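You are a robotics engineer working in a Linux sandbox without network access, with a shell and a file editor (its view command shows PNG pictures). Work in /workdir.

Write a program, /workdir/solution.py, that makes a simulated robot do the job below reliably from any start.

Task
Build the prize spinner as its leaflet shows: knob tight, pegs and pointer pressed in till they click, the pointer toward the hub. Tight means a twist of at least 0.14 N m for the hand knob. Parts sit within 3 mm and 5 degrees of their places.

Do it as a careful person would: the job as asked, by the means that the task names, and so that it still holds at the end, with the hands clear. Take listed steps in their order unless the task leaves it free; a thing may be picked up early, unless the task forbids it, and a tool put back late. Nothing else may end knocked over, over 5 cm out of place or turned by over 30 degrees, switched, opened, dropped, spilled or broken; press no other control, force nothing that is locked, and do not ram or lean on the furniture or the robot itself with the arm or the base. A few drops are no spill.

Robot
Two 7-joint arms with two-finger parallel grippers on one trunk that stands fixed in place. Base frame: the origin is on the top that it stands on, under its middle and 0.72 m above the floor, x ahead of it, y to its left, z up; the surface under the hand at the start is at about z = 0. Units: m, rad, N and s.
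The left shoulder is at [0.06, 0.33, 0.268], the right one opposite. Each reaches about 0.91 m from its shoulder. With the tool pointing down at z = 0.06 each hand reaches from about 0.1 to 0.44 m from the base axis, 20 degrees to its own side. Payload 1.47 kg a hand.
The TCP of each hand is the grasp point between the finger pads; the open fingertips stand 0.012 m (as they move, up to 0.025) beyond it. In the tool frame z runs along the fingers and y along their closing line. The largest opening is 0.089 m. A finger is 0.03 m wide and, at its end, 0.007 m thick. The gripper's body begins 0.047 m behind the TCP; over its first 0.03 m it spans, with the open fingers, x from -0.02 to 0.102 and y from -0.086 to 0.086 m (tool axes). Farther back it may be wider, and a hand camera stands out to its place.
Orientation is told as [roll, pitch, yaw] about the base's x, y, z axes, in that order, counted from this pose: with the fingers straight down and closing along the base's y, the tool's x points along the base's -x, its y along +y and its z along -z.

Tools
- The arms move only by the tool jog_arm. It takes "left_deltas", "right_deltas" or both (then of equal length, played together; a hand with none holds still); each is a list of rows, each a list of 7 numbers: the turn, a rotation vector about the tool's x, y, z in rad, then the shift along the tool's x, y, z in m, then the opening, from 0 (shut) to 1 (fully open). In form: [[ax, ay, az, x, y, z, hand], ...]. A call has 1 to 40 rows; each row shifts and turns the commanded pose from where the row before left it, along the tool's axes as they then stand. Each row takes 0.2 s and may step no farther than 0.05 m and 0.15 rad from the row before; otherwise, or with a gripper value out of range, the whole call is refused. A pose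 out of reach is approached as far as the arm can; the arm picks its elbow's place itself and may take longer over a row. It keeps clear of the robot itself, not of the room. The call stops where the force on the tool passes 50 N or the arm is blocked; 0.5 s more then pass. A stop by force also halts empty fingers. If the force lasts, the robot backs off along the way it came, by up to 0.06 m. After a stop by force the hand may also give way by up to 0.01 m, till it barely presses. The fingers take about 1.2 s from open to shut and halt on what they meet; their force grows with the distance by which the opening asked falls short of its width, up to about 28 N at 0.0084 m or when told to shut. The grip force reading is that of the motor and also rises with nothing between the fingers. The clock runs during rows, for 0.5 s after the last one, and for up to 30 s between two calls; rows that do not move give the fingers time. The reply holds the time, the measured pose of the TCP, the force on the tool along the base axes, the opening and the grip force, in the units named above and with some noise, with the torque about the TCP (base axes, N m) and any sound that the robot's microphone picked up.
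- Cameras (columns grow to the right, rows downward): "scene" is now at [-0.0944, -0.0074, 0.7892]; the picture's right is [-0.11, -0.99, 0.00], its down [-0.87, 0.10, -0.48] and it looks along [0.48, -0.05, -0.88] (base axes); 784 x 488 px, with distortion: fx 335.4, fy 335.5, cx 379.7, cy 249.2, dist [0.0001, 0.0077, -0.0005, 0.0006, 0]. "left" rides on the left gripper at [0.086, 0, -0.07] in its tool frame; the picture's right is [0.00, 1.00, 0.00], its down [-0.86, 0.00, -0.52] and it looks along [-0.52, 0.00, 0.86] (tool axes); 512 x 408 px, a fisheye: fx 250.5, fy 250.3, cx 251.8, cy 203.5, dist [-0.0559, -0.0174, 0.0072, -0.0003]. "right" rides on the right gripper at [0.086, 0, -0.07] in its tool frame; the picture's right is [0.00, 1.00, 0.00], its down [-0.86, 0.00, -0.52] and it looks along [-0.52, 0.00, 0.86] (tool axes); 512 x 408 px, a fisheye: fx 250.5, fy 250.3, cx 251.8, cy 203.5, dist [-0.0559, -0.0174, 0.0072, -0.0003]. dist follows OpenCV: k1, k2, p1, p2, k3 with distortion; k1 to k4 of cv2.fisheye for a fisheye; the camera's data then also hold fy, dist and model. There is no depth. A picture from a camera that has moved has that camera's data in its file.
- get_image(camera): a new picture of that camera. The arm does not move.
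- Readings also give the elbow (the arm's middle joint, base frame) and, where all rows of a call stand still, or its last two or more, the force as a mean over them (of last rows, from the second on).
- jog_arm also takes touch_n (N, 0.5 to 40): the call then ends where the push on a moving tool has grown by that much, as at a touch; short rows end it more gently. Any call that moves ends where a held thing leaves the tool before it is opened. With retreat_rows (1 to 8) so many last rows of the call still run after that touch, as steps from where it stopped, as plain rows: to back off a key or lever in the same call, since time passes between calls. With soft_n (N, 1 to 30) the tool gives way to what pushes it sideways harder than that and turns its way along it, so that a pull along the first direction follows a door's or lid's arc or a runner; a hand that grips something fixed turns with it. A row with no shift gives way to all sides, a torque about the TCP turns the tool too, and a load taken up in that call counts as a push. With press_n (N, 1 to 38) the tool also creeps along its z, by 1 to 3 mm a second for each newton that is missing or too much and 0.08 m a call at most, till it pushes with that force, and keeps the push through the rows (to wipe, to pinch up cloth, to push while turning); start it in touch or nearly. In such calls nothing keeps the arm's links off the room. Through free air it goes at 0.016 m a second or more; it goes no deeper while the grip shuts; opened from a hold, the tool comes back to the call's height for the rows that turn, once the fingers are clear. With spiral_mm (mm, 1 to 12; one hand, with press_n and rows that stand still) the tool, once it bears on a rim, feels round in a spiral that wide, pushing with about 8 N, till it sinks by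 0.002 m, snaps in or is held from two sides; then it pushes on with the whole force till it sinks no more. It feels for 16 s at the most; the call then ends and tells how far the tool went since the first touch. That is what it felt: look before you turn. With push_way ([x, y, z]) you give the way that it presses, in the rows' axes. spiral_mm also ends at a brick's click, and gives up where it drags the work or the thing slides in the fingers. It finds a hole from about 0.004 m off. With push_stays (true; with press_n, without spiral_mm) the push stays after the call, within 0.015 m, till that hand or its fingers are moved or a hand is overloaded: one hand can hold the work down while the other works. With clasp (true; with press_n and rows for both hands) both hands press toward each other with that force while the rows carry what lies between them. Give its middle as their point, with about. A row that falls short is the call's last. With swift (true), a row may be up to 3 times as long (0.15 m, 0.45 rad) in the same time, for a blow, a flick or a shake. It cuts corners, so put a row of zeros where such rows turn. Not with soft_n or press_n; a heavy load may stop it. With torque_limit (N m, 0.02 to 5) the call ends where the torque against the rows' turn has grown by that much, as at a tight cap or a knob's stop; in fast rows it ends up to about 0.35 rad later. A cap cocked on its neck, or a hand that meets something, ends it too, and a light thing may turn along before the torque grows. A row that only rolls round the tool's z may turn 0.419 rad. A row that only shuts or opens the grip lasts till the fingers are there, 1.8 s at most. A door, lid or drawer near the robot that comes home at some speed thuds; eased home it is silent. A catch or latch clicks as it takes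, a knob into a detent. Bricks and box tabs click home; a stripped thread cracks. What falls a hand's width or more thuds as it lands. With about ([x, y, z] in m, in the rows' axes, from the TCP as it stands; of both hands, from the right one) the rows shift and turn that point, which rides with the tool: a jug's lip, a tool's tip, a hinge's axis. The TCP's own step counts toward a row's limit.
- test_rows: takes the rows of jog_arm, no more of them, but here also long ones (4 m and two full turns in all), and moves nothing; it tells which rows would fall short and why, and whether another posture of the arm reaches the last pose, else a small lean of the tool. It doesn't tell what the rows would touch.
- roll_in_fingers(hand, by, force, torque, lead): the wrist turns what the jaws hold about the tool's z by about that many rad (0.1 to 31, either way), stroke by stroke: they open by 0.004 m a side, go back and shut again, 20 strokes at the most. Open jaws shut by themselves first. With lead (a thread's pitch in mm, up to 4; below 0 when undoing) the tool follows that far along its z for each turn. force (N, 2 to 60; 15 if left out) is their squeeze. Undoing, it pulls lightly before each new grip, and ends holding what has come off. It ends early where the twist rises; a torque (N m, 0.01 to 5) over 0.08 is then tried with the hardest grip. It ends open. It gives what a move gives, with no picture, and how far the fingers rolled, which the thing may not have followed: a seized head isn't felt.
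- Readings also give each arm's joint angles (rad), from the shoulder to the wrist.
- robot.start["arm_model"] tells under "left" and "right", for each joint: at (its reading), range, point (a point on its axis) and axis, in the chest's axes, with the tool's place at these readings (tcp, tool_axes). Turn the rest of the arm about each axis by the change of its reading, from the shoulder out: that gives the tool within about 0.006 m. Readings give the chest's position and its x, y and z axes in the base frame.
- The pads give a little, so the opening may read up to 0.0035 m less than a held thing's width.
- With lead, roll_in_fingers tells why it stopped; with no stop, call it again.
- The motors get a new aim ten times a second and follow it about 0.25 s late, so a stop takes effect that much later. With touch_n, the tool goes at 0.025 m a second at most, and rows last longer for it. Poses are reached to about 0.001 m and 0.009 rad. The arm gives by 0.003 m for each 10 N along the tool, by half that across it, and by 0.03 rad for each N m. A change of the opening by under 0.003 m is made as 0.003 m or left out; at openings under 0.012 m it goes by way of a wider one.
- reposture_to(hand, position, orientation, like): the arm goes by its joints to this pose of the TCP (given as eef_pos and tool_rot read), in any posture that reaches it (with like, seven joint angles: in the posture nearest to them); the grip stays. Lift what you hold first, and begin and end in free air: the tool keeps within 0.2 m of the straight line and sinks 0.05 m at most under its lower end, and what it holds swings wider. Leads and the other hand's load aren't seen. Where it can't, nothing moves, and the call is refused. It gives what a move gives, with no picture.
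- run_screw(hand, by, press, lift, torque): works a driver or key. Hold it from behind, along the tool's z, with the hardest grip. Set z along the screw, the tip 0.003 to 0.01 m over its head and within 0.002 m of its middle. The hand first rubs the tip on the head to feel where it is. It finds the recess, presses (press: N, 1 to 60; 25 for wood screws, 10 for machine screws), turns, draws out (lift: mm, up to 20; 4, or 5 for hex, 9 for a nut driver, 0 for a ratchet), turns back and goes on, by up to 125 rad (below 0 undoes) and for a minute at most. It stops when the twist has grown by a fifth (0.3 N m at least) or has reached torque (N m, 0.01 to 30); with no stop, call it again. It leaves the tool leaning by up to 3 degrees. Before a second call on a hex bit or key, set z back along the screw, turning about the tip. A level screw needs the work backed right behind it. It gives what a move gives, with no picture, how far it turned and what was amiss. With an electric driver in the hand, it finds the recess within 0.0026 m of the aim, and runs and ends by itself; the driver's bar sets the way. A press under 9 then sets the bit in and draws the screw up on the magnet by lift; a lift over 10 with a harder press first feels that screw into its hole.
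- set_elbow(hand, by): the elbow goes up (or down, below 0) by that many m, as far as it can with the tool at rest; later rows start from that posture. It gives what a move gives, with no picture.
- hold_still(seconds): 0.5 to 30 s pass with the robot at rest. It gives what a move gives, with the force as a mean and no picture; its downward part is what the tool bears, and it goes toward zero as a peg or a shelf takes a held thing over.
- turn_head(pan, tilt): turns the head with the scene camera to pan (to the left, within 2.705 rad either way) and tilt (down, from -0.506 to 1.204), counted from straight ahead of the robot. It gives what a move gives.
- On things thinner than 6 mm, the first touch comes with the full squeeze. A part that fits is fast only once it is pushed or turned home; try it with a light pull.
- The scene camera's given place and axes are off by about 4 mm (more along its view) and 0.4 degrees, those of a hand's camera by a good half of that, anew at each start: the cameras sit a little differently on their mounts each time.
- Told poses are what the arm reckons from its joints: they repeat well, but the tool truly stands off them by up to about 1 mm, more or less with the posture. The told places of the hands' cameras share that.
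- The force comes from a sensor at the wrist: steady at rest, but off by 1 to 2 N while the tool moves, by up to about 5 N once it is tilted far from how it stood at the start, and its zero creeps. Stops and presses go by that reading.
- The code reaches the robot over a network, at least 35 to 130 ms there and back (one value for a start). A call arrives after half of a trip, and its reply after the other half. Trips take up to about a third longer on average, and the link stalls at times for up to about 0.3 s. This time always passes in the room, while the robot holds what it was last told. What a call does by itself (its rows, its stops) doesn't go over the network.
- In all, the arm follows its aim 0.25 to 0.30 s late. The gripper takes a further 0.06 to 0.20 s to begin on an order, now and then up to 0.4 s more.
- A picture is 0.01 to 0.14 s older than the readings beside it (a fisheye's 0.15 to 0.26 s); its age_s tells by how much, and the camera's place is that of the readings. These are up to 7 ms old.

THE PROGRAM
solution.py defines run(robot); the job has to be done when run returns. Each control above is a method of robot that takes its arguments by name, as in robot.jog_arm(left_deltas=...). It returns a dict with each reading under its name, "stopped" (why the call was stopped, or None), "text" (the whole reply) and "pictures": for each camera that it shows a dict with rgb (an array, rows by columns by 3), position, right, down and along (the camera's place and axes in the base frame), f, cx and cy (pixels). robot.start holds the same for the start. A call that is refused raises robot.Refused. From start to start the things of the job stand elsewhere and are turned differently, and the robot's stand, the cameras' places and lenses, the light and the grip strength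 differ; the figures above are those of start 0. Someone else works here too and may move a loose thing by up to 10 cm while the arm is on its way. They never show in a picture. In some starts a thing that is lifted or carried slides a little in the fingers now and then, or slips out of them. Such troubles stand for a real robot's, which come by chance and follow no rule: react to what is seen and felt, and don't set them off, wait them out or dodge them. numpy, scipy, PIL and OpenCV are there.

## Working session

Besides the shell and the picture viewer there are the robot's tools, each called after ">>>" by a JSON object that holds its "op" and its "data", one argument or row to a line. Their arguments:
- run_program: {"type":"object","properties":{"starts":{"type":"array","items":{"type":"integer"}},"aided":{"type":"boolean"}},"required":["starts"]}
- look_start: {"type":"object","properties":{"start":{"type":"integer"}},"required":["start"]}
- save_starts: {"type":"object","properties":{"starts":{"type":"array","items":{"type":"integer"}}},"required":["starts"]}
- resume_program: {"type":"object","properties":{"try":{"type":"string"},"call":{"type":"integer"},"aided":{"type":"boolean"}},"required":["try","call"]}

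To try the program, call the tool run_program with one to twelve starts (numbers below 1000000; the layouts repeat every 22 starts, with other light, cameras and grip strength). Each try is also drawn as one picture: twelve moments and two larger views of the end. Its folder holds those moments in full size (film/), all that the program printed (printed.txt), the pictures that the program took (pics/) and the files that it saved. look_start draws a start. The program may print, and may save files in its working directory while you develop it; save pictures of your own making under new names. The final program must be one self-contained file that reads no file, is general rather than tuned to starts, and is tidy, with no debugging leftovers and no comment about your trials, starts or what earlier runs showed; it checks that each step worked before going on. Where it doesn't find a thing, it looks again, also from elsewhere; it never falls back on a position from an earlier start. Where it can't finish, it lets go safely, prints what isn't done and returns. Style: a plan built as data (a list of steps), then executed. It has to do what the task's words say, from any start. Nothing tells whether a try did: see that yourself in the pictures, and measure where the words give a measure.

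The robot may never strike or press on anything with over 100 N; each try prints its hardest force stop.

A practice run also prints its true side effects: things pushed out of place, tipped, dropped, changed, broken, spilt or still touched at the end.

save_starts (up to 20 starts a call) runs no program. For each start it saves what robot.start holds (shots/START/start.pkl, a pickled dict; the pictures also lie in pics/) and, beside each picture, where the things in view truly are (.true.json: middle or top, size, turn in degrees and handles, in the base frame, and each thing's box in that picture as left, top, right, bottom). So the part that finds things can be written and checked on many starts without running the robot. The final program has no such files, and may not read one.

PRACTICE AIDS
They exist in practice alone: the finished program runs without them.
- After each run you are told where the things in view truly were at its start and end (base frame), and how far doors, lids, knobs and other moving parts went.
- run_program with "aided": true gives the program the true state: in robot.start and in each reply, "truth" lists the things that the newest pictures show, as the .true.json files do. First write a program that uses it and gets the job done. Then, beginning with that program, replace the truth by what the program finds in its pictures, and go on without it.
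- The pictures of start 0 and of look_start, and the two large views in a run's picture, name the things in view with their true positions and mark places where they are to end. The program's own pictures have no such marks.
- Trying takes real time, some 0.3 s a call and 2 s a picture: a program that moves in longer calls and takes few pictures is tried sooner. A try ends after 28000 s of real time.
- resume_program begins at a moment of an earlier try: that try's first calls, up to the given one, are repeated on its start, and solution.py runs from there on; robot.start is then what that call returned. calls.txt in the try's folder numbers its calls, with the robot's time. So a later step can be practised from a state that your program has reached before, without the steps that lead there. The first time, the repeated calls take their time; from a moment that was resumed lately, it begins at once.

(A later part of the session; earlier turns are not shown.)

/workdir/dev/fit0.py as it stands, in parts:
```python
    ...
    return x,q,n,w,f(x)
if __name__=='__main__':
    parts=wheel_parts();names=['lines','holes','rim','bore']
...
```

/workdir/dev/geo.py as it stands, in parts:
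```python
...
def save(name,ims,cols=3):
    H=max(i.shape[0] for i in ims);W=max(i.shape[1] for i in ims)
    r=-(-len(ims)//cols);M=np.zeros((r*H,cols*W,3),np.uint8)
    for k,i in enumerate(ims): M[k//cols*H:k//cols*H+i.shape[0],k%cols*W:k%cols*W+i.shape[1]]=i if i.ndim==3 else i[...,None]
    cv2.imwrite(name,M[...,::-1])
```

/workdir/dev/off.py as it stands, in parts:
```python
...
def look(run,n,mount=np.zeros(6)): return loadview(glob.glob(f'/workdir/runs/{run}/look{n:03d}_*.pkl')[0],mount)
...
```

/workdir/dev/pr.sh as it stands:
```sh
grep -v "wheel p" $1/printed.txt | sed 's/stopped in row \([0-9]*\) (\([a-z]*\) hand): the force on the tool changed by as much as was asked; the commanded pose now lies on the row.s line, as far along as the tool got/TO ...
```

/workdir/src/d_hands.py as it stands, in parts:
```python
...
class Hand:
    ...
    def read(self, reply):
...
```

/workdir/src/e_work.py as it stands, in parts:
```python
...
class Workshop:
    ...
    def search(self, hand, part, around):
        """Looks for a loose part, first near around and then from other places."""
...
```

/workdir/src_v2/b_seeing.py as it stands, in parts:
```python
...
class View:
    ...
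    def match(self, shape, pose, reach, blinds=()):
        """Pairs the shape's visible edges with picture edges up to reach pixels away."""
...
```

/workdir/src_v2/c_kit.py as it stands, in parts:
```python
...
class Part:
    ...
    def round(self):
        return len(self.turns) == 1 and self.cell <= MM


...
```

>>> {"op": "run_program", "data": {
  "starts": [0,1,2,3],
  "aided": true
}}

```text
start 0: the program ran to its end; ended at 1200 s after 827 calls; force stops 0; side effects: none; picture: runs/038_start0/film.png
truly, at the start (base frame, m): spinner plinth middle [0.304, -0.084, 0.055], turned -91.0 degrees; axle collar middle [0.233, 0.322, 0.019], turned -91.0 degrees; thrust bearing middle [0.232, 0.247, 0.017], turned -91.0 degrees; thick washer middle [0.366, -0.402, 0.022], turned -91.0 degrees; painted wheel middle [0.405, 0.268, 0.026], turned -91.0 degrees; wheel peg middle [0.222, -0.228, 0.029], turned -1.0 degrees; wheel peg middle [0.222, -0.286, 0.029], turned -1.0 degrees; wheel peg middle [0.221, -0.344, 0.029], turned -1.0 degrees; wheel peg middle [0.221, -0.402, 0.029], turned -1.0 degrees; wheel peg middle [0.282, -0.228, 0.029], turned -1.0 degrees; wheel peg middle [0.282, -0.286, 0.029], turned -1.0 degrees; wheel peg middle [0.281, -0.344, 0.029], turned -1.0 degrees; wheel peg middle [0.281, -0.402, 0.029], turned -1.0 degrees; hand knob middle [0.367, -0.324, 0.023], turned -1.0 degrees; wheel pointer middle [0.366, -0.244, 0.046], turned -91.0 degrees; spinner board middle [0.344, -0.034, 0.013], turned -91.0 degrees
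truly, at the end (base frame, m): spinner plinth middle [0.304, -0.084, 0.055], turned -90.0 degrees; thick washer middle [0.279, -0.084, 0.088], turned 171.0 degrees; painted wheel middle [0.279, -0.084, 0.072], turned -136.0 degrees; wheel peg middle [0.249, -0.191, 0.018], turned 175.0 degrees; wheel peg middle [0.206, -0.052, 0.075], turned -71.0 degrees; wheel peg middle [0.25, -0.009, 0.075], turned -101.0 degrees; wheel peg middle [0.354, -0.116, 0.076], turned 142.0 degrees; wheel peg middle [0.354, -0.054, 0.075], turned 159.0 degrees; wheel peg middle [0.205, -0.113, 0.075], turned -23.0 degrees; wheel peg middle [0.248, -0.157, 0.076], turned 18.0 degrees; wheel peg middle [0.311, -0.01, 0.076], turned -129.0 degrees; hand knob middle [0.279, -0.084, 0.102], turned 81.0 degrees; wheel pointer middle [0.366, -0.244, 0.046], turned -91.0 degrees; spinner board middle [0.344, -0.034, 0.013], turned -91.0 degrees; leaflet middle [0.632, 0.17, 0.133], turned -90.0 degrees; leaflet middle [0.626, -0.291, 0.133], turned -92.0 degrees

start 1: the program ran to its end; ended at 826 s after 526 calls; force stops 0; side effects: none; picture: runs/038_start1/film.png
truly, at the start (base frame, m): spinner plinth middle [0.296, -0.073, 0.055], turned -91.0 degrees; axle collar middle [0.229, 0.334, 0.019], turned -91.0 degrees; thrust bearing middle [0.227, 0.259, 0.017], turned -91.0 degrees; thick washer middle [0.354, -0.392, 0.022], turned -91.0 degrees; painted wheel middle [0.401, 0.278, 0.026], turned -91.0 degrees; wheel peg middle [0.213, -0.216, 0.029], turned -1.0 degrees; wheel peg middle [0.211, -0.274, 0.029], turned -1.0 degrees; wheel peg middle [0.21, -0.332, 0.029], turned -1.0 degrees; wheel peg middle [0.209, -0.39, 0.029], turned -1.0 degrees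; wheel peg middle [0.273, -0.217, 0.029], turned -1.0 degrees; wheel peg middle [0.271, -0.275, 0.029], turned -1.0 degrees; wheel peg middle [0.27, -0.333, 0.029], turned -1.0 degrees; wheel peg middle [0.269, -0.391, 0.029], turned -1.0 degrees; hand knob middle [0.356, -0.314, 0.023], turned -1.0 degrees; wheel pointer middle [0.356, -0.234, 0.046], turned -91.0 degrees; spinner board middle [0.337, -0.024, 0.013], turned -91.0 degrees
truly, at the end (base frame, m): spinner plinth middle [0.295, -0.073, 0.055], turned -92.0 degrees; thick washer middle [0.27, -0.072, 0.088], turned -143.0 degrees; painted wheel middle [0.271, -0.072, 0.072], turned -91.0 degrees; wheel peg middle [0.303, 0.001, 0.076], turned 173.0 degrees; wheel peg middle [0.196, -0.101, 0.075], turned -28.0 degrees; wheel peg middle [0.346, -0.043, 0.075], turned 159.0 degrees; wheel peg middle [0.344, -0.105, 0.075], turned 142.0 degrees; wheel peg middle [0.241, 0.003, 0.076], turned -138.0 degrees; wheel peg middle [0.238, -0.146, 0.076], turned 19.0 degrees; wheel peg middle [0.3, -0.147, 0.076], turned 71.0 degrees; wheel peg middle [0.197, -0.04, 0.076], turned -40.0 degrees; hand knob middle [0.27, -0.073, 0.102], turned 95.0 degrees; wheel pointer middle [0.377, -0.077, 0.056], turned -91.0 degrees; spinner board middle [0.337, -0.024, 0.013], turned -91.0 degrees; leaflet middle [0.626, -0.294, 0.133], turned -90.0 degrees; leaflet middle [0.632, 0.17, 0.133], turned -90.0 degrees

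start 2: the program ran to its end; ended at 3104 s after 2284 calls; force stops 0; side effects: none; picture: runs/038_start2/film.png
truly, at the start (base frame, m): spinner plinth middle [0.323, -0.092, 0.055], turned -90.0 degrees; axle collar middle [0.249, 0.313, 0.019], turned -90.0 degrees; thrust bearing middle [0.249, 0.238, 0.017], turned -90.0 degrees; thick washer middle [0.388, -0.41, 0.022], turned -90.0 degrees; painted wheel middle [0.422, 0.261, 0.026], turned -90.0 degrees; wheel peg middle [0.243, -0.237, 0.029], turned 0.0 degrees; wheel peg middle [0.243, -0.295, 0.029], turned 0.0 degrees; wheel peg middle [0.243, -0.353, 0.029], turned 0.0 degrees; wheel peg middle [0.243, -0.411, 0.029], turned 0.0 degrees; wheel peg middle [0.303, -0.237, 0.029], turned 0.0 degrees; wheel peg middle [0.303, -0.295, 0.029], turned 0.0 degrees; wheel peg middle [0.303, -0.353, 0.029], turned 0.0 degrees; wheel peg middle [0.303, -0.411, 0.029], turned 0.0 degrees; hand knob middle [0.388, -0.332, 0.023], turned 0.0 degrees; wheel pointer middle [0.387, -0.252, 0.046], turned -90.0 degrees; spinner board middle [0.364, -0.042, 0.013], turned -90.0 degrees
truly, at the end (base frame, m): spinner plinth middle [0.325, -0.092, 0.055], turned -91.0 degrees; thick washer middle [0.3, -0.092, 0.088], turned -146.0 degrees; painted wheel middle [0.3, -0.092, 0.072], turned -90.0 degrees; wheel peg middle [0.27, -0.018, 0.076], turned -159.0 degrees; wheel peg middle [0.226, -0.122, 0.075], turned -21.0 degrees; wheel peg middle [0.226, -0.061, 0.076], turned -33.0 degrees; wheel peg middle [0.374, -0.123, 0.076], turned 146.0 degrees; wheel peg middle [0.331, -0.018, 0.075], turned -166.0 degrees; wheel peg middle [0.33, -0.166, 0.077], turned 71.0 degrees; wheel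 peg middle [0.269, -0.165, 0.077], turned 42.0 degrees; wheel peg middle [0.375, -0.061, 0.075], turned -173.0 degrees; hand knob middle [0.3, -0.092, 0.102], turned 93.0 degrees; wheel pointer middle [0.407, -0.093, 0.056], turned -90.0 degrees; spinner board middle [0.365, -0.042, 0.013], turned -90.0 degrees; leaflet middle [0.632, -0.27, 0.133], turned -90.0 degrees; leaflet middle [0.632, 0.17, 0.133], turned -90.0 degrees

start 3: the program ran to its end; ended at 948 s after 598 calls; force stops 0; side effects: none; picture: runs/038_start3/film.png
truly, at the start (base frame, m): spinner plinth middle [0.299, -0.072, 0.055], turned -91.0 degrees; axle collar middle [0.229, 0.334, 0.019], turned -91.0 degrees; thrust bearing middle [0.228, 0.259, 0.017], turned -91.0 degrees; thick washer middle [0.359, -0.391, 0.022], turned -91.0 degrees; painted wheel middle [0.402, 0.28, 0.026], turned -91.0 degrees; wheel peg middle [0.217, -0.216, 0.029], turned -1.0 degrees; wheel peg middle [0.216, -0.274, 0.029], turned -1.0 degrees; wheel peg middle [0.215, -0.332, 0.029], turned -1.0 degrees; wheel peg middle [0.214, -0.39, 0.029], turned -1.0 degrees; wheel peg middle [0.277, -0.217, 0.029], turned -1.0 degrees; wheel peg middle [0.276, -0.275, 0.029], turned -1.0 degrees; wheel peg middle [0.275, -0.333, 0.029], turned -1.0 degrees; wheel peg middle [0.274, -0.391, 0.029], turned -1.0 degrees; hand knob middle [0.36, -0.313, 0.023], turned -1.0 degrees; wheel pointer middle [0.36, -0.233, 0.046], turned -91.0 degrees; spinner board middle [0.339, -0.023, 0.013], turned -91.0 degrees
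truly, at the end (base frame, m): spinner plinth middle [0.299, -0.072, 0.055], turned -91.0 degrees; thick washer middle [0.274, -0.072, 0.088], turned -144.0 degrees; painted wheel middle [0.274, -0.072, 0.072], turned -90.0 degrees; wheel peg middle [0.305, 0.002, 0.075], turned 174.0 degrees; wheel peg middle [0.2, -0.04, 0.076], turned -72.0 degrees; wheel peg middle [0.2, -0.102, 0.076], turned -17.0 degrees; wheel peg middle [0.348, -0.103, 0.075], turned 143.0 degrees; wheel peg middle [0.348, -0.042, 0.075], turned 133.0 degrees; wheel peg middle [0.243, -0.146, 0.076], turned 20.0 degrees; wheel peg middle [0.304, -0.146, 0.075], turned 71.0 degrees; wheel peg middle [0.244, 0.003, 0.076], turned -83.0 degrees; hand knob middle [0.274, -0.072, 0.102], turned 97.0 degrees; wheel pointer middle [0.38, -0.074, 0.056], turned -91.0 degrees; spinner board middle [0.339, -0.023, 0.013], turned -91.0 degrees; leaflet middle [0.632, 0.22, 0.133], turned -90.0 degrees; leaflet middle [0.632, -0.22, 0.133], turned -90.0 degrees
```

```bash
cd /workdir; cat > dev/sum.py <<'E'
import sys,re
# compact log: sum.py run [from-regex [to-regex]] ; env K=regex keeps only those lines
import os
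def fold(run):
    out=[];buf=[]
    for l in open(run+'/printed.txt'):
        if not l.strip(): continue
        l=re.sub(r'(\d\.\d\d)\d+',r'\1',l.rstrip()); l=re.sub(r'\s+',' ',l).replace('[ ','[').replace(' ]',']').replace('array','').replace('.0,',',').replace('.0]',']')
        m=re.match(r' push z (\S+) F (\S+) side \[(\S+) (\S+)\] f \[(\S+) (\S+)\]',l)
        if m: buf.append(('w' if m[3]=='0' else '')+f'{float(m[1]):.1f}/{m[2]}'); continue
        if 'heard: snap' in l: buf.append('SNAP'); continue
        if l.startswith((' slope',' slid')): buf.append('<'+l[1:]+'>'); continue
        if l.startswith(' tug'): buf.append('t'+l[5:].replace(' ','/')); continue
        m=re.match(r' tap (\d+) \[(\S+) (\S+) (\S+)\] (\S+)',l)
        if m: buf.append(f'#{m[1]}({m[2]},{m[3]}){m[4]}/{m[5]}'); continue
        if buf:
            if out[-1].startswith(' try'): out[-1]+=' | '+' '.join(buf)
            else: out.append('   > '+' '.join(buf))
            buf=[]
        out.append(l[:230])
    return out
if __name__=='__main__':
    out=fold(sys.argv[1]); a=sys.argv[2:]
    if a:
        i=next(i for i,l in enumerate(out) if re.search(a[0],l)); out=out[i:]
        if a[1:]:
            j=next((i for i,l in enumerate(out) if i and re.search(a[1],l)),len(out)); out=out[:j]
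    if os.environ.get('K'): out=[l for l in out if re.search(os.environ['K'],l)]
    if os.environ.get('D'): out=[l for l in out if not re.search(os.environ['D'],l)]
    print('\n'.join(out))
E
for s in 0 1 2 3; do echo "--- $s"; K='^[a-zA-Z]|thud|stopped|reach' python3 dev/sum.py runs/038_start$s | cut -c1-170 | uniq -c| head -20; grep -c " try " runs/038_start$s/printed.txt; done; D='follow|hold| rim|T look|centred|near|gripped' python3 dev/sum.py runs/038_start0 'peg 1' | cut -c1-330 | head -70
```

```text
--- 0
      1  ~ 69 jog_arm ['heard: thud', 'stopped in row 5 (left hand): the held thing left the tool; the commanded pose is now the measured one']
      1 put the wheel on the axle: the wheel slipped out of the fingers
      1  ~ 179 roll_in_fingers ['fingers rolled: 3.15', 'strokes: 3', 'stopped: the twist at the wrist rose to the torque asked for']
      1  ~ 350 jog_arm ['heard: thud', 'stopped in row 4 (right hand): the held thing left the tool; the commanded pose is now the measured one']
      1 press in peg 5: the peg slipped out of the fingers
      5 press in peg 8: the peg is nowhere to be seen
      1 Not done: press in peg 8; turn the wheel on after peg 8; press in the pointer; look the spinner over; clear the hand away
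24
--- 1
      1  ~ 154 roll_in_fingers ['fingers rolled: 2.70', 'strokes: 3', 'stopped: the twist at the wrist rose to the torque asked for']
      1 The spinner is built.
17
--- 2
      1  ~ 154 roll_in_fingers ['fingers rolled: 2.70', 'strokes: 3', 'stopped: the twist at the wrist rose to the torque asked for']
      1  ~ 374 jog_arm ['stopped in row 7 (right hand): the held thing left the tool; the commanded pose is now the measured one']
      1 press in peg 5: the peg slipped out of the fingers
      1 press in peg 7: the peg does not find its hole
      1 The spinner is built.
42
--- 3
      1  ~ 150 roll_in_fingers ['fingers rolled: 2.72', 'strokes: 3', 'stopped: the twist at the wrist rose to the torque asked for']
      4 press in the pointer: the wheel is not to be seen on the axle
      1 The spinner is built.
24
== press in peg 1 (call 186, look 41, t 385)
 search peg [(([282. , -345.2, 14.]), 1.0), (([282.3, -287. , 14.]), 1.0), (([222.1, -286.4, 14.]), 1.0), (([221.7, -344.7, 14.]), 1.0), (([222.3, -228.3, 14.]), 1.0), (([281.7, -403.4, 14.]), 1.0), (([282.6, -228.6, 14.]), 1.0)]
 try 0 aim 0.00 at 0.59 out 0.47 F 0.2 | 65.6/2.3 65.5/4.2 65.3/6.4 <slope 0.07>
 try 1 aim -0.18 at 0.33 out -0.11 F 0.8 | 65.0/2.5 64.1/3.9 63.9/4.6 63.4/6.1 63.1/6.7 62.8/8.4 <slope 0.37> 61.9/8.8 61.4/10.4 w59.1/6.2 SNAP 58.4/7.2
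== turn the wheel on after peg 1 (call 223, look 46, t 430)
== press in peg 2 (call 227, look 47, t 435)
 try 0 aim 0.22 at 1.27 out 0.58 F 2.8 | 65.7/4.3 65.6/4.8 65.4/7.1 65.3/9.0 <slope 0.11>
 try 1 aim 0.04 at -0.12 out -0.86 F 2.7 | 65.7/3.5 65.5/3.9 65.0/5.7 64.3/7.2 <slope 0.42> 63.8/7.6 63.1/9.3 61.8/10.3 w60.9/8.0 59.4/7.7 SNAP 58.2/7.6
== turn the wheel on after peg 2 (call 263, look 51, t 480)
== press in peg 3 (call 267, look 52, t 485)
 try 0 aim 0.08 at 0.61 out -0.25 F 3.0 | 65.6/4.7 65.5/4.6 65.5/6.3 <slope 0.06>
 try 1 aim -0.10 at 0.07 out -0.05 F 1.0 | 65.1/2.4 64.3/3.6 64.2/4.7 63.8/5.9 63.4/7.7 <slope 0.32> 62.3/8.7 61.8/10.0 61.2/11.6 SNAP w58.0/4.2
== turn the wheel on after peg 3 (call 301, look 56, t 528)
== press in peg 4 (call 305, look 57, t 533)
 try 0 aim 0.08 at -0.04 out 0.28 F 2.5 | 66.0/4.8 <slope 0.04>
 try 1 aim -0.10 at -0.13 out 0.04 F 0.5 | 65.5/2.3 64.5/3.5 64.3/4.4 63.9/5.8 63.5/7.5 <slope 0.35> 62.6/8.2 62.0/9.8 61.4/11.5 SNAP w57.8/4.7
== turn the wheel on after peg 4 (call 337, look 61, t 575)
== press in peg 5 (call 341, look 62, t 581)
 ~ 350 jog_arm ['heard: thud', 'stopped in row 4 (right hand): the held thing left the tool; the commanded pose is now the measured one']
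press in peg 5: the peg slipped out of the fingers
 survey 0 False hole 1.00 24 peg 0.27 37 [[0.20 0.06 -0.08]]
 survey 1 False hole 1.00 24 peg 0.06 37 [[0.13 0.07 0.21]]
 survey 2 False hole 1.00 24 peg 0.09 38 [[0.21 0.03 0.24]]
 survey 3 True hole 0.40 24 peg 0.97 36 [[0.21 0.22 -0.11]]
 survey 4 True hole 0.48 24 peg 0.88 36 [[0.16 0.32 -0.25]]
 survey 5 True hole 0.47 24 peg 1.00 36 [[0.15 0.36 -0.24]]
 survey 6 True hole 0.44 24 peg 1.00 36 [[0.17 0.38 -0.16]]
 survey 7 False hole 1.00 24 peg 0.28 37 [[0.27 0.05 -0.06]]
 plinth yaw -0.37
 try 0 aim 0.03 at 0.37 out -0.01 F 1.1 | 65.7/3.0 65.6/5.0 <slope 0.06>
 try 1 aim -0.15 at -0.16 out -0.48 F 1.7 | 65.5/3.3 65.0/3.1 64.5/4.5 64.1/5.1 63.4/6.7 63.2/7.4 <slope 0.52> 62.0/8.6 61.5/10.2 SNAP w58.4/3.9
== turn the wheel on after peg 5 (call 386, look 69, t 638)
== press in peg 6 (call 390, look 70, t 644)
 try 0 aim -0.00 at 0.26 out 0.34 F 0.3 | 65.8/2.2 65.5/3.8 65.5/6.1 <slope 0.07>
 try 1 aim -0.19 at 0.10 out -0.36 F 2.5 | 65.8/2.7 65.5/6.8 <slope 0.07>
 try 2 aim 0.03 at 0.04 out 0.01 F 1.0 | 65.5/2.8 65.3/4.8 65.1/6.7 65.1/6.8 64.9/9.1 <slope 0.10>
 try 3 aim 0.26 at 0.40 out 0.59 F 0.9 | 65.6/3.2 65.5/5.1 65.3/7.4 <slope 0.10>
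 try 4 aim -0.49 at -0.36 out 0.31 F 0.9 | 65.7/2.6 65.3/5.1 65.2/7.6 <slope 0.10>
 try 5 aim 0.47 at 0.50 out -0.23 F 1.1 | 65.6/2.7 65.5/4.4 65.3/6.3 65.3/6.3 65.2/8.6 <slope 0.07>
 try 6 aim -0.16 at -0.27 out 0.18 F 1.4 | 65.8/1.8 65.4/3.9 64.3/4.1 64.0/5.9 64.0/5.9 63.2/7.1 <slope 0.51> 62.2/7.7 61.8/9.2 61.0/10.8 SNAP w58.0/3.5
== turn the wheel on after peg 6 (call 473, look 79, t 738)
== press in peg 7 (call 477, look 80, t 743)
 search peg [(([234. , -216.1, 14.]), 1.0)]
 try 0 aim -0.04 at 0.09 out 0.38 F 0.1 | 63.3/0.1 62.5/0.4 61.6/0.5 60.5/0.3 59.7/1.0 58.9/1.2 58.5/2.4 58.3/3.2 58.2/5.0 58.0/7.2 <slope 0.10> <slid 7.41> #0(-0.2,-0.1)-1.6/0.1 #0(0.3,0.3)-1.7/3.1 #1(0.1,0.3)-1.7/3.0 #2(0.3,-0.3)-1.7/2.6 #3(0.2,0.9)-1.5/3.5 #4(-0.7,0.4)-1.7/2.6 #5(0.6,0.7)-1.8/2.6 #6(-0.1,0.9)-1.6/4.7 #7(-0.3,
 search peg [(([234.3, -211.5, 14.]), 1.0)]
 try 1 aim -0.23 at -0.79 out -0.10 F 0.5 | 64.3/0.1 63.1/0.3 62.1/0.1 61.3/-0.3 60.5/0.5 59.7/0.7 58.7/0.9 58.1/1.9 58.0/3.0 57.8/5.0 <slope 0.10> <slid 7.77> #0(-0.2,0.3)-0.9/-0.2 #0(0.,0.6)-1.4/1.4 #0(0.,0.6)-1.4/3.8 #1(0.3,0.6)-1.5/3.6 #2(0.2,-0.2)-1.5/4.0 #3(0.,0.7)-1.5/5.5 #4(0.2,0.2)-1.5/2.7 #5(1.,0.1)-1.5/2.5 #6(0.2,1.3)
 search peg [(([235.8, -205.8, 14.]), 0.94)]
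 try 2 aim -0.01 at 0.08 out -0.03 F -0.1 | 64.3/0.0 63.4/0.3 62.2/-0.1 61.5/0.0 60.1/0.5 59.3/0.3 58.4/0.9 58.3/2.5 58.3/4.3 58.1/6.5 <slope 0.05> <slid 7.53> #0(-0.6,0.1)-0.8/-0.1 #0(-0.3,0.3)-1.2/1.8 #1(-0.2,0.4)-1.3/3.2 #2(-0.3,-0.3)-1.3/3.2 #3(0.2,1.2)-1.2/2.4 #4(0.,0.4)-1.4/3.0 #5(0.8,0.3)-1.3/2.3 #6(-0.,1.2)-1.4/3.3 #7(-0
 resync right [0.3 2.2 -3.2] [0.00 -0.00 -0.]
 search peg []
 search peg []
 search peg [(([221.4, -402.5, 14.]), 1.0)]
 try 3 aim 0.22 at 0.20 out 0.79 F 3.4 | 65.7/3.4 65.6/5.3 65.4/8.2 <slope 0.06>
 try 4 aim -0.54 at -0.45 out 0.43 F 2.7 | 65.7/4.9 65.5/7.1 65.5/7.1 65.4/9.0 <slope 0.08>
 try 5 aim 0.43 at 0.51 out 0.35 F 0.9 | 65.7/3.0 65.4/5.1 65.3/7.5 <slope 0.09>
 try 6 aim -0.20 at -0.03 out 0.23 F 1.3 | 65.3/2.0 64.9/2.3 64.4/3.9 64.4/4.1 63.7/6.0 63.0/6.6 62.9/8.4 <slope 0.33> 61.7/9.7 60.9/11.7 SNAP w58.6/5.0
== turn the wheel on after peg 7 (call 763, look 101, t 1094)
== press in peg 8 (call 767, look 102, t 1099)
 search peg []
 search peg []
 search peg []
 search peg []
 search peg []
press in peg 8: the peg is nowhere to be seen
 survey 0 True hole 0.44 24 peg 0.98 36 [[0.19 0.25 -0.19]]
 survey 1 True hole 0.44 24 peg 0.89 36 [[0.16 0.27 -0.32]]
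 survey 2 True hole 0.47 24 peg 1.00 36 [[0.15 0.31 -0.29]]
 survey 3 True hole 0.43 24 peg 1.00 36 [[0.17 0.37 -0.21]]
 survey 4 True hole 0.49 24 peg 1.00 37 [[0.20 0.33 -0.14]]
 survey 5 True hole 0.53 24 peg 1.00 37 [[0.24 0.30 -0.12]]
```

```bash
cd /workdir && D='survey| rim' python3 dev/sum.py runs/038_start0 'wheel on the axle' 'right camera' | cut -c1-260; D='survey| rim' python3 dev/sum.py runs/038_start0 'in peg 5' ' try' | cut -c1-260; echo; D='survey| rim' python3 dev/sum.py runs/038_start2 'in peg 5' ' try' | cut -c1-260;  D='follow|hold|survey| rim|centred' python3 dev/sum.py runs/038_start2 'in peg 7' | cut -c1-260 | head -24; D='survey| rim' python3 dev/sum.py runs/038_start3 'in the pointer' | cut -c1-260
```

```text
== put the wheel on the axle (call 60, look 16, t 74)
 T look 16 [405, 268, 84] [('wheel', 405, 268, 26, 0)]
 near wheel [(([405.4, 268.5, 12.5]), 0.97)]
 gripped 0.03 [-0.12 -0.15 0.54]
 T look 17 [405, 268, 50] [('wheel', 405, 268, 26, 0)]
 centred by 0.21
 hold wheel [0.26 -0.02 0.00] [-0.01 -0.00 2.33] sup 0.94 181
 ~ 69 jog_arm ['heard: thud', 'stopped in row 5 (left hand): the held thing left the tool; the commanded pose is now the measured one']
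put the wheel on the axle: the wheel slipped out of the fingers
 T look 18 [307, -95, 210] []
 follow [279.70 -83.77 35.40] yaw -0.17 tilt 0.21 sup 0.95 162
 T look 19 [348, 292, 199] []
 search wheel [(([371.8, 205.9, 12.]), 0.98)]
 T look 20 [372, 207, 84] []
 near wheel []
 T look 21 [401, 213, 200] []
 search wheel [(([302.4, 276.9, 12.2]), 0.99)]
 T look 22 [303, 277, 84] [('wheel', 303, 278, 26, 0)]
 near wheel [(([303. , 277.8, 12.5]), 0.94)]
 gripped 0.03 [0.38 -0.04 0.64]
 T look 23 [303, 278, 50] [('wheel', 303, 278, 26, 0)]
 centred by 0.01
 hold wheel [0.10 0.00 -0.00] [-0.01 0.00 -0.97] sup 0.94 181
 T look 24 [280, 46, 189] [('wheel', 279, 45, 166, 0)]
 follow [281.28 -84.74 34.80] yaw -0.16 tilt 0.07 sup 1.00 45
 hold wheel [-0.06 0.00 0.00] [0.03 -0.00 -0.03] sup 0.94 181
   > #0(-0.4,-0.4)1.3/3.9 #1(-0.5,-0.2)1./4.1 #2(-0.2,-0.4)1.3/3.7 #3(0.4,-0.)1./4.2 #4(-0.4,-0.3)0.8/4.1 #5(0.4,-0.2)1.5/3.8 #6(-0.4,0.7)-0.8/-0.5 #6(-0.5,0.6)-1.9/-1.0 #6(-0.4,0.6)-2.9/-0.3 #6(-0.5,0.5)-4.5/-0.3
 lowered to [-0.48 0.76 24.09] [0.1 0.5 -1.9]
 T look 25 [280, -83, 160] []
 follow [279.69 -83.83 58.63] yaw -0.18 tilt 0.05 sup 0.97 215
 seated wheel [-0.22 -0.08 0.80] 0.96
== press in peg 5 (call 341, look 62, t 581)
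 T look 62 [224, -224, 86] [('peg', 223, -228, 29, 0)]
 near peg [(([222.9, -227.4, 14.]), 1.0)]
 gripped 0.01 [0.50 0.36 0.39]
 T look 63 [225, -223, 52] [('peg', 223, -228, 29, 0)]
 centred by 0.45
 ~ 350 jog_arm ['heard: thud', 'stopped in row 4 (right hand): the held thing left the tool; the commanded pose is now the measured one']
press in peg 5: the peg slipped out of the fingers
 T look 64 [280, -54, 210] []
 follow [279.67 -83.96 59.86] yaw -179.93 tilt 0.02 sup 0.95 166
 plinth yaw -0.37
 T look 65 [286, -402, 85] [('peg', 281, -403, 29, 0)]
 near peg [(([281.8, -402.5, 14.]), 1.0)]
 gripped 0.01 [0.21 0.31 -0.20]
 T look 66 [286, -401, 51] [('peg', 281, -403, 29, 0)]
 centred by -0.26
 T look 67 [310, -155, 128] [('peg', 311, -159, 107, 3)]
 hold peg [-0.18 0. -0.03] [0. 0.09 -0.] sup 0.85 40
 follow [279.12 -84.29 59.85] yaw -179.75 tilt 0.01 sup 0.86 47

== press in peg 5 (call 365, look 62, t 623)
 T look 62 [307, -410, 86] [('peg', 303, -411, 29, 0)]
 near peg [(([302.7, -410.9, 14.]), 1.0)]
 gripped 0.01 [-0.23 0.17 0.09]
 T look 63 [306, -410, 51] [('peg', 303, -411, 29, 0)]
 centred by -0.23
 ~ 374 jog_arm ['stopped in row 7 (right hand): the held thing left the tool; the commanded pose is now the measured one']
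press in peg 5: the peg slipped out of the fingers
 T look 64 [302, -61, 210] []
 follow [299.34 -91.50 59.71] yaw -179.99 tilt 0.01 sup 0.93 167
 plinth yaw -0.62
 T look 65 [244, -234, 86] [('peg', 243, -237, 29, 0)]
 near peg [(([243.2, -236.7, 14.]), 1.0)]
 gripped 0.01 [-0.04 -0.22 -0.40]
 T look 66 [245, -234, 51] [('peg', 243, -237, 29, 0)]
 centred by -0.30
 T look 67 [329, -163, 128] [('peg', 330, -166, 106, 2)]
 hold peg [-0.72 0.00 -0.14] [-0. 0.01 -0.] sup 0.77 48
 follow [298.41 -91.07 59.79] yaw -179.77 tilt 0.03 sup 0.84 49
== press in peg 7 (call 435, look 73, t 718)
 T look 73 [341, -259, 200] []
 search peg [(([310.4, -335.6, 14.]), 0.96)]
 T look 74 [314, -334, 86] [('peg', 309, -335, 37, 0)]
 near peg [(([311.2, -333. , 14.]), 0.85)]
 gripped 0.01 [0.32 -0.21 0.19]
 T look 75 [315, -331, 52] [('peg', 309, -335, 37, 0)]
 T look 76 [327, -164, 129] [('peg', 330, -170, 114, 2)]
 try 0 aim 0.01 at 0.18 out 0.22 F 0.1 | 63.8/0.0 63.8/-0.1 62.8/0.4 61.6/0.3 60.7/0.5 59.8/0.4 58.9/1.5 58.5/2.3 58.0/4.5 57.7/6.9 <slope 0.17> <slid 7.34> #0(0.7,0.)-0.9/-0.6 #0(1.,0.)-1.2/2.1 #1(0.7,0.1)-1.2/1.9 #2(0.5,0.)-1.2/1.7 #3(0.5,0.1)-1.3/3.4 #4(-0.
 T look 77 [341, -258, 200] []
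 search peg [(([304.9, -336. , 14.]), 1.0)]
 T look 78 [309, -333, 86] [('peg', 304, -335, 37, 0)]
 near peg [(([306.5, -333.1, 14.]), 0.85)]
 gripped 0.01 [0.09 -0.07 -0.20]
 T look 79 [310, -331, 51] [('peg', 304, -335, 37, 0)]
 T look 80 [327, -163, 128] [('peg', 330, -170, 114, 2)]
 try 1 aim -0.18 at -0.06 out 1.27 F 0.4 | 64.0/0.3 63.1/0.2 61.8/0.0 60.8/0.4 59.8/0.6 58.9/0.6 58.4/1.1 58.3/2.6 57.7/5.1 <slope 0.23> 57.5/6.9 57.3/9.5 56.9/12.9 w56.9/11.7 56.5/15.3 w56.5/14.0 t1.3/0.5 t2.2/0.1 t4.6/-0.2 t5.6/0.0 t6.5/-0.1 t8.6/-0.2 t9.6/-
 T look 81 [328, -164, 128] [('peg', 331, -170, 114, 2)]
 try 2 aim 0.03 at -0.23 out 0.11 F -0.8 | 64.3/-0.4 63.1/-0.5 62.0/-0.2 61.1/-0.8 60.0/-0.1 59.0/0.0 58.2/0.2 57.8/1.2 <slope 0.00> <slid 8.00> #0(0.5,-0.2)-1.1/-0.1 #0(0.8,-0.2)-1.6/1.9 #1(0.4,0.)-1.6/1.2 #1(0.4,-0.)-1.6/6.1 #2(0.8,-0.)-1.6/1.0 #2(0.9,-0.)-1
 T look 82 [341, -259, 200] []
 search peg [(([310.4, -330.8, 14.]), 0.98)]
 T look 83 [314, -329, 85] [('peg', 309, -330, 37, 0)]
 near peg [(([311.8, -327.9, 14.]), 0.88)]
 gripped 0.01 [0.12 -0.06 0.29]
== press in the pointer (call 529, look 86, t 848)
 T look 86 [341, -259, 200] []
 search pointer [(([365.7, -233.6, 14.]), 0.87)]
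 T look 87 [366, -233, 122] []
 near pointer [(([366.2, -233. , 14.]), 0.82)]
 gripped 0.02 [-0.12 -0.19 0.1]
 T look 88 [366, -233, 85] [('pointer', 360, -233, 46, 0)]
 centred by -0.07
 hold pointer [2.52 0.00 0.00] [-0. -2.55 -0.58] sup 0.67 125
 T look 89 [387, -74, 132] [('pointer', 379, -74, 93, 2)]
 hold pointer [-2.50 -0.02 0.10] [0. 1.78 -0.15] sup 0.72 124
press in the pointer: the wheel is not to be seen on the axle
 T look 90 [273, -42, 210] [('pointer', 273, -35, 171, 0)]
 follow [273.53 -71.66 59.01] yaw -0.45 tilt 0.03 sup 0.88 123
 plinth yaw -1.27
 T look 91 [386, -74, 132] [('pointer', 380, -74, 93, 0)]
 hold pointer [-0.31 -0.00 0.00] [0. 0.23 0.14] sup 0.67 124
press in the pointer: the wheel is not to be seen on the axle
 T look 92 [273, -41, 210] [('pointer', 273, -35, 171, 0)]
 follow [273.48 -71.80 59.02] yaw -0.51 tilt 0.04 sup 0.90 122
 plinth yaw -1.23
 T look 93 [387, -74, 132] [('pointer', 380, -74, 93, 0)]
 hold pointer [0.07 0.00 -0.00] [0. -0.11 -0.09] sup 0.70 124
press in the pointer: the wheel is not to be seen on the axle
 T look 94 [273, -41, 210] [('pointer', 273, -35, 170, 0)]
 follow [273.56 -71.94 59.01] yaw -0.47 tilt 0.00 sup 0.91 122
 plinth yaw -1.14
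 T look 95 [387, -75, 132] [('pointer', 380, -74, 93, 0)]
 hold pointer [-0.11 -0.00 0.00] [0. 0.10 -0.43] sup 0.74 124
press in the pointer: the wheel is not to be seen on the axle
 T look 96 [273, -42, 210] [('pointer', 274, -36, 171, 0)]
 follow [273.66 -71.57 59.02] yaw -0.46 tilt 0.03 sup 0.89 122
 plinth yaw -1.10
 T look 97 [387, -73, 132] [('pointer', 381, -73, 93, 0)]
 hold pointer [0.25 0.00 -0.00] [-0. -0.26 0.15] sup 0.70 124
 follow [272.28 -71.70 58.99] yaw -0.62 tilt 0.02 sup 0.71 81
 socket [273.25 -72.02 36.02] -0.91 1.0 28
   > #0(0.1,0.2)-1.8/0.0 #0(0.1,0.3)-2.9/0.2 #0(-0.1,0.2)-4.2/0.3 30.6/0.3 28.2/0.0 27.7/0.0 26.4/-0.2 25.2/1.7 25.1/4.7 25.0/8.5 89.5/0.1 88.3/1.8 88.3/4.6 88.2/8.1 88.1/9.5 88.0/13.3 88.0/15.2 SNAP 86.8/17.3
== look the spinner over (call 594, look 98, t 940)
 T look 98 [272, -42, 210] []
 follow [273.87 -71.92 59.00] yaw -0.49 tilt 0.01 sup 0.89 121
 plinth yaw -1.01
== clear the hand away (call 597, look 99, t 944)
The spinner is built.
```

```bash
cd /workdir && cat > dev/x4.py <<'E'
exec(open('/workdir/dev/off.py').read())
ims=[]
for run,n in (('038_start2',73),('038_start2',74),('038_start0',80),('038_start0',81),('038_start3',89),('038_start0',110)):
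    v=look(run,n)
    print(run,n,[(t['name'],np.round(np.array(t['centre'])*1000,1),t.get('tilt'),t['yaw']) for t in v.truth if ('peg' in t['name'] and t['centre'][2]<.06)])
    ims.append(v.image.astype(np.uint8))
save('v/p7.png',ims,3)
E
python3 dev/x4.py; grep -n -i "thud" runs/038_start*/printed.txt | cut -c1-200; sed -n '372,377p' runs/038_start2/calls.txt; sed -n '348,353p' runs/038_start0/calls.txt
```

```text
038_start2 73 [('wheel peg', array([ 243., -411.,   29.]), 0, 0.0), ('wheel peg', array([ 309., -335.,   37.]), 0, 34.0)]
038_start2 74 [('wheel peg', array([ 243., -411.,   29.]), 0, 0.0), ('wheel peg', array([ 309., -335.,   37.]), 0, 34.0)]
038_start0 80 [('wheel peg', array([ 236., -219.,   37.]), 0, -2.0), ('wheel peg', array([ 221., -402.,   29.]), 0, -1.0)]
038_start0 81 [('wheel peg', array([ 236., -219.,   37.]), 0, -2.0), ('wheel peg', array([ 221., -402.,   29.]), 0, -1.0)]
038_start3 89 []
038_start0 110 [('wheel peg', array([ 249., -191.,   18.]), 90, 175.0)]
runs/038_start0/printed.txt:57:   ~ 69 jog_arm ['heard: thud', 'stopped in row 5 (left hand): the held thing left the tool; the commanded pose is now the measured one']
runs/038_start0/printed.txt:290:   ~ 350 jog_arm ['heard: thud', 'stopped in row 4 (right hand): the held thing left the tool; the commanded pose is now the measured one']
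372 635.4 s get_image
373 637.1 s jog_arm
374 638.8 s jog_arm
375 640.3 s jog_arm
376 642.5 s jog_arm
377 643.0 s get_image
348 591.3 s get_image
349 592.9 s jog_arm
350 594.0 s jog_arm
351 595.1 s jog_arm
352 596.7 s jog_arm
353 597.2 s get_image
```

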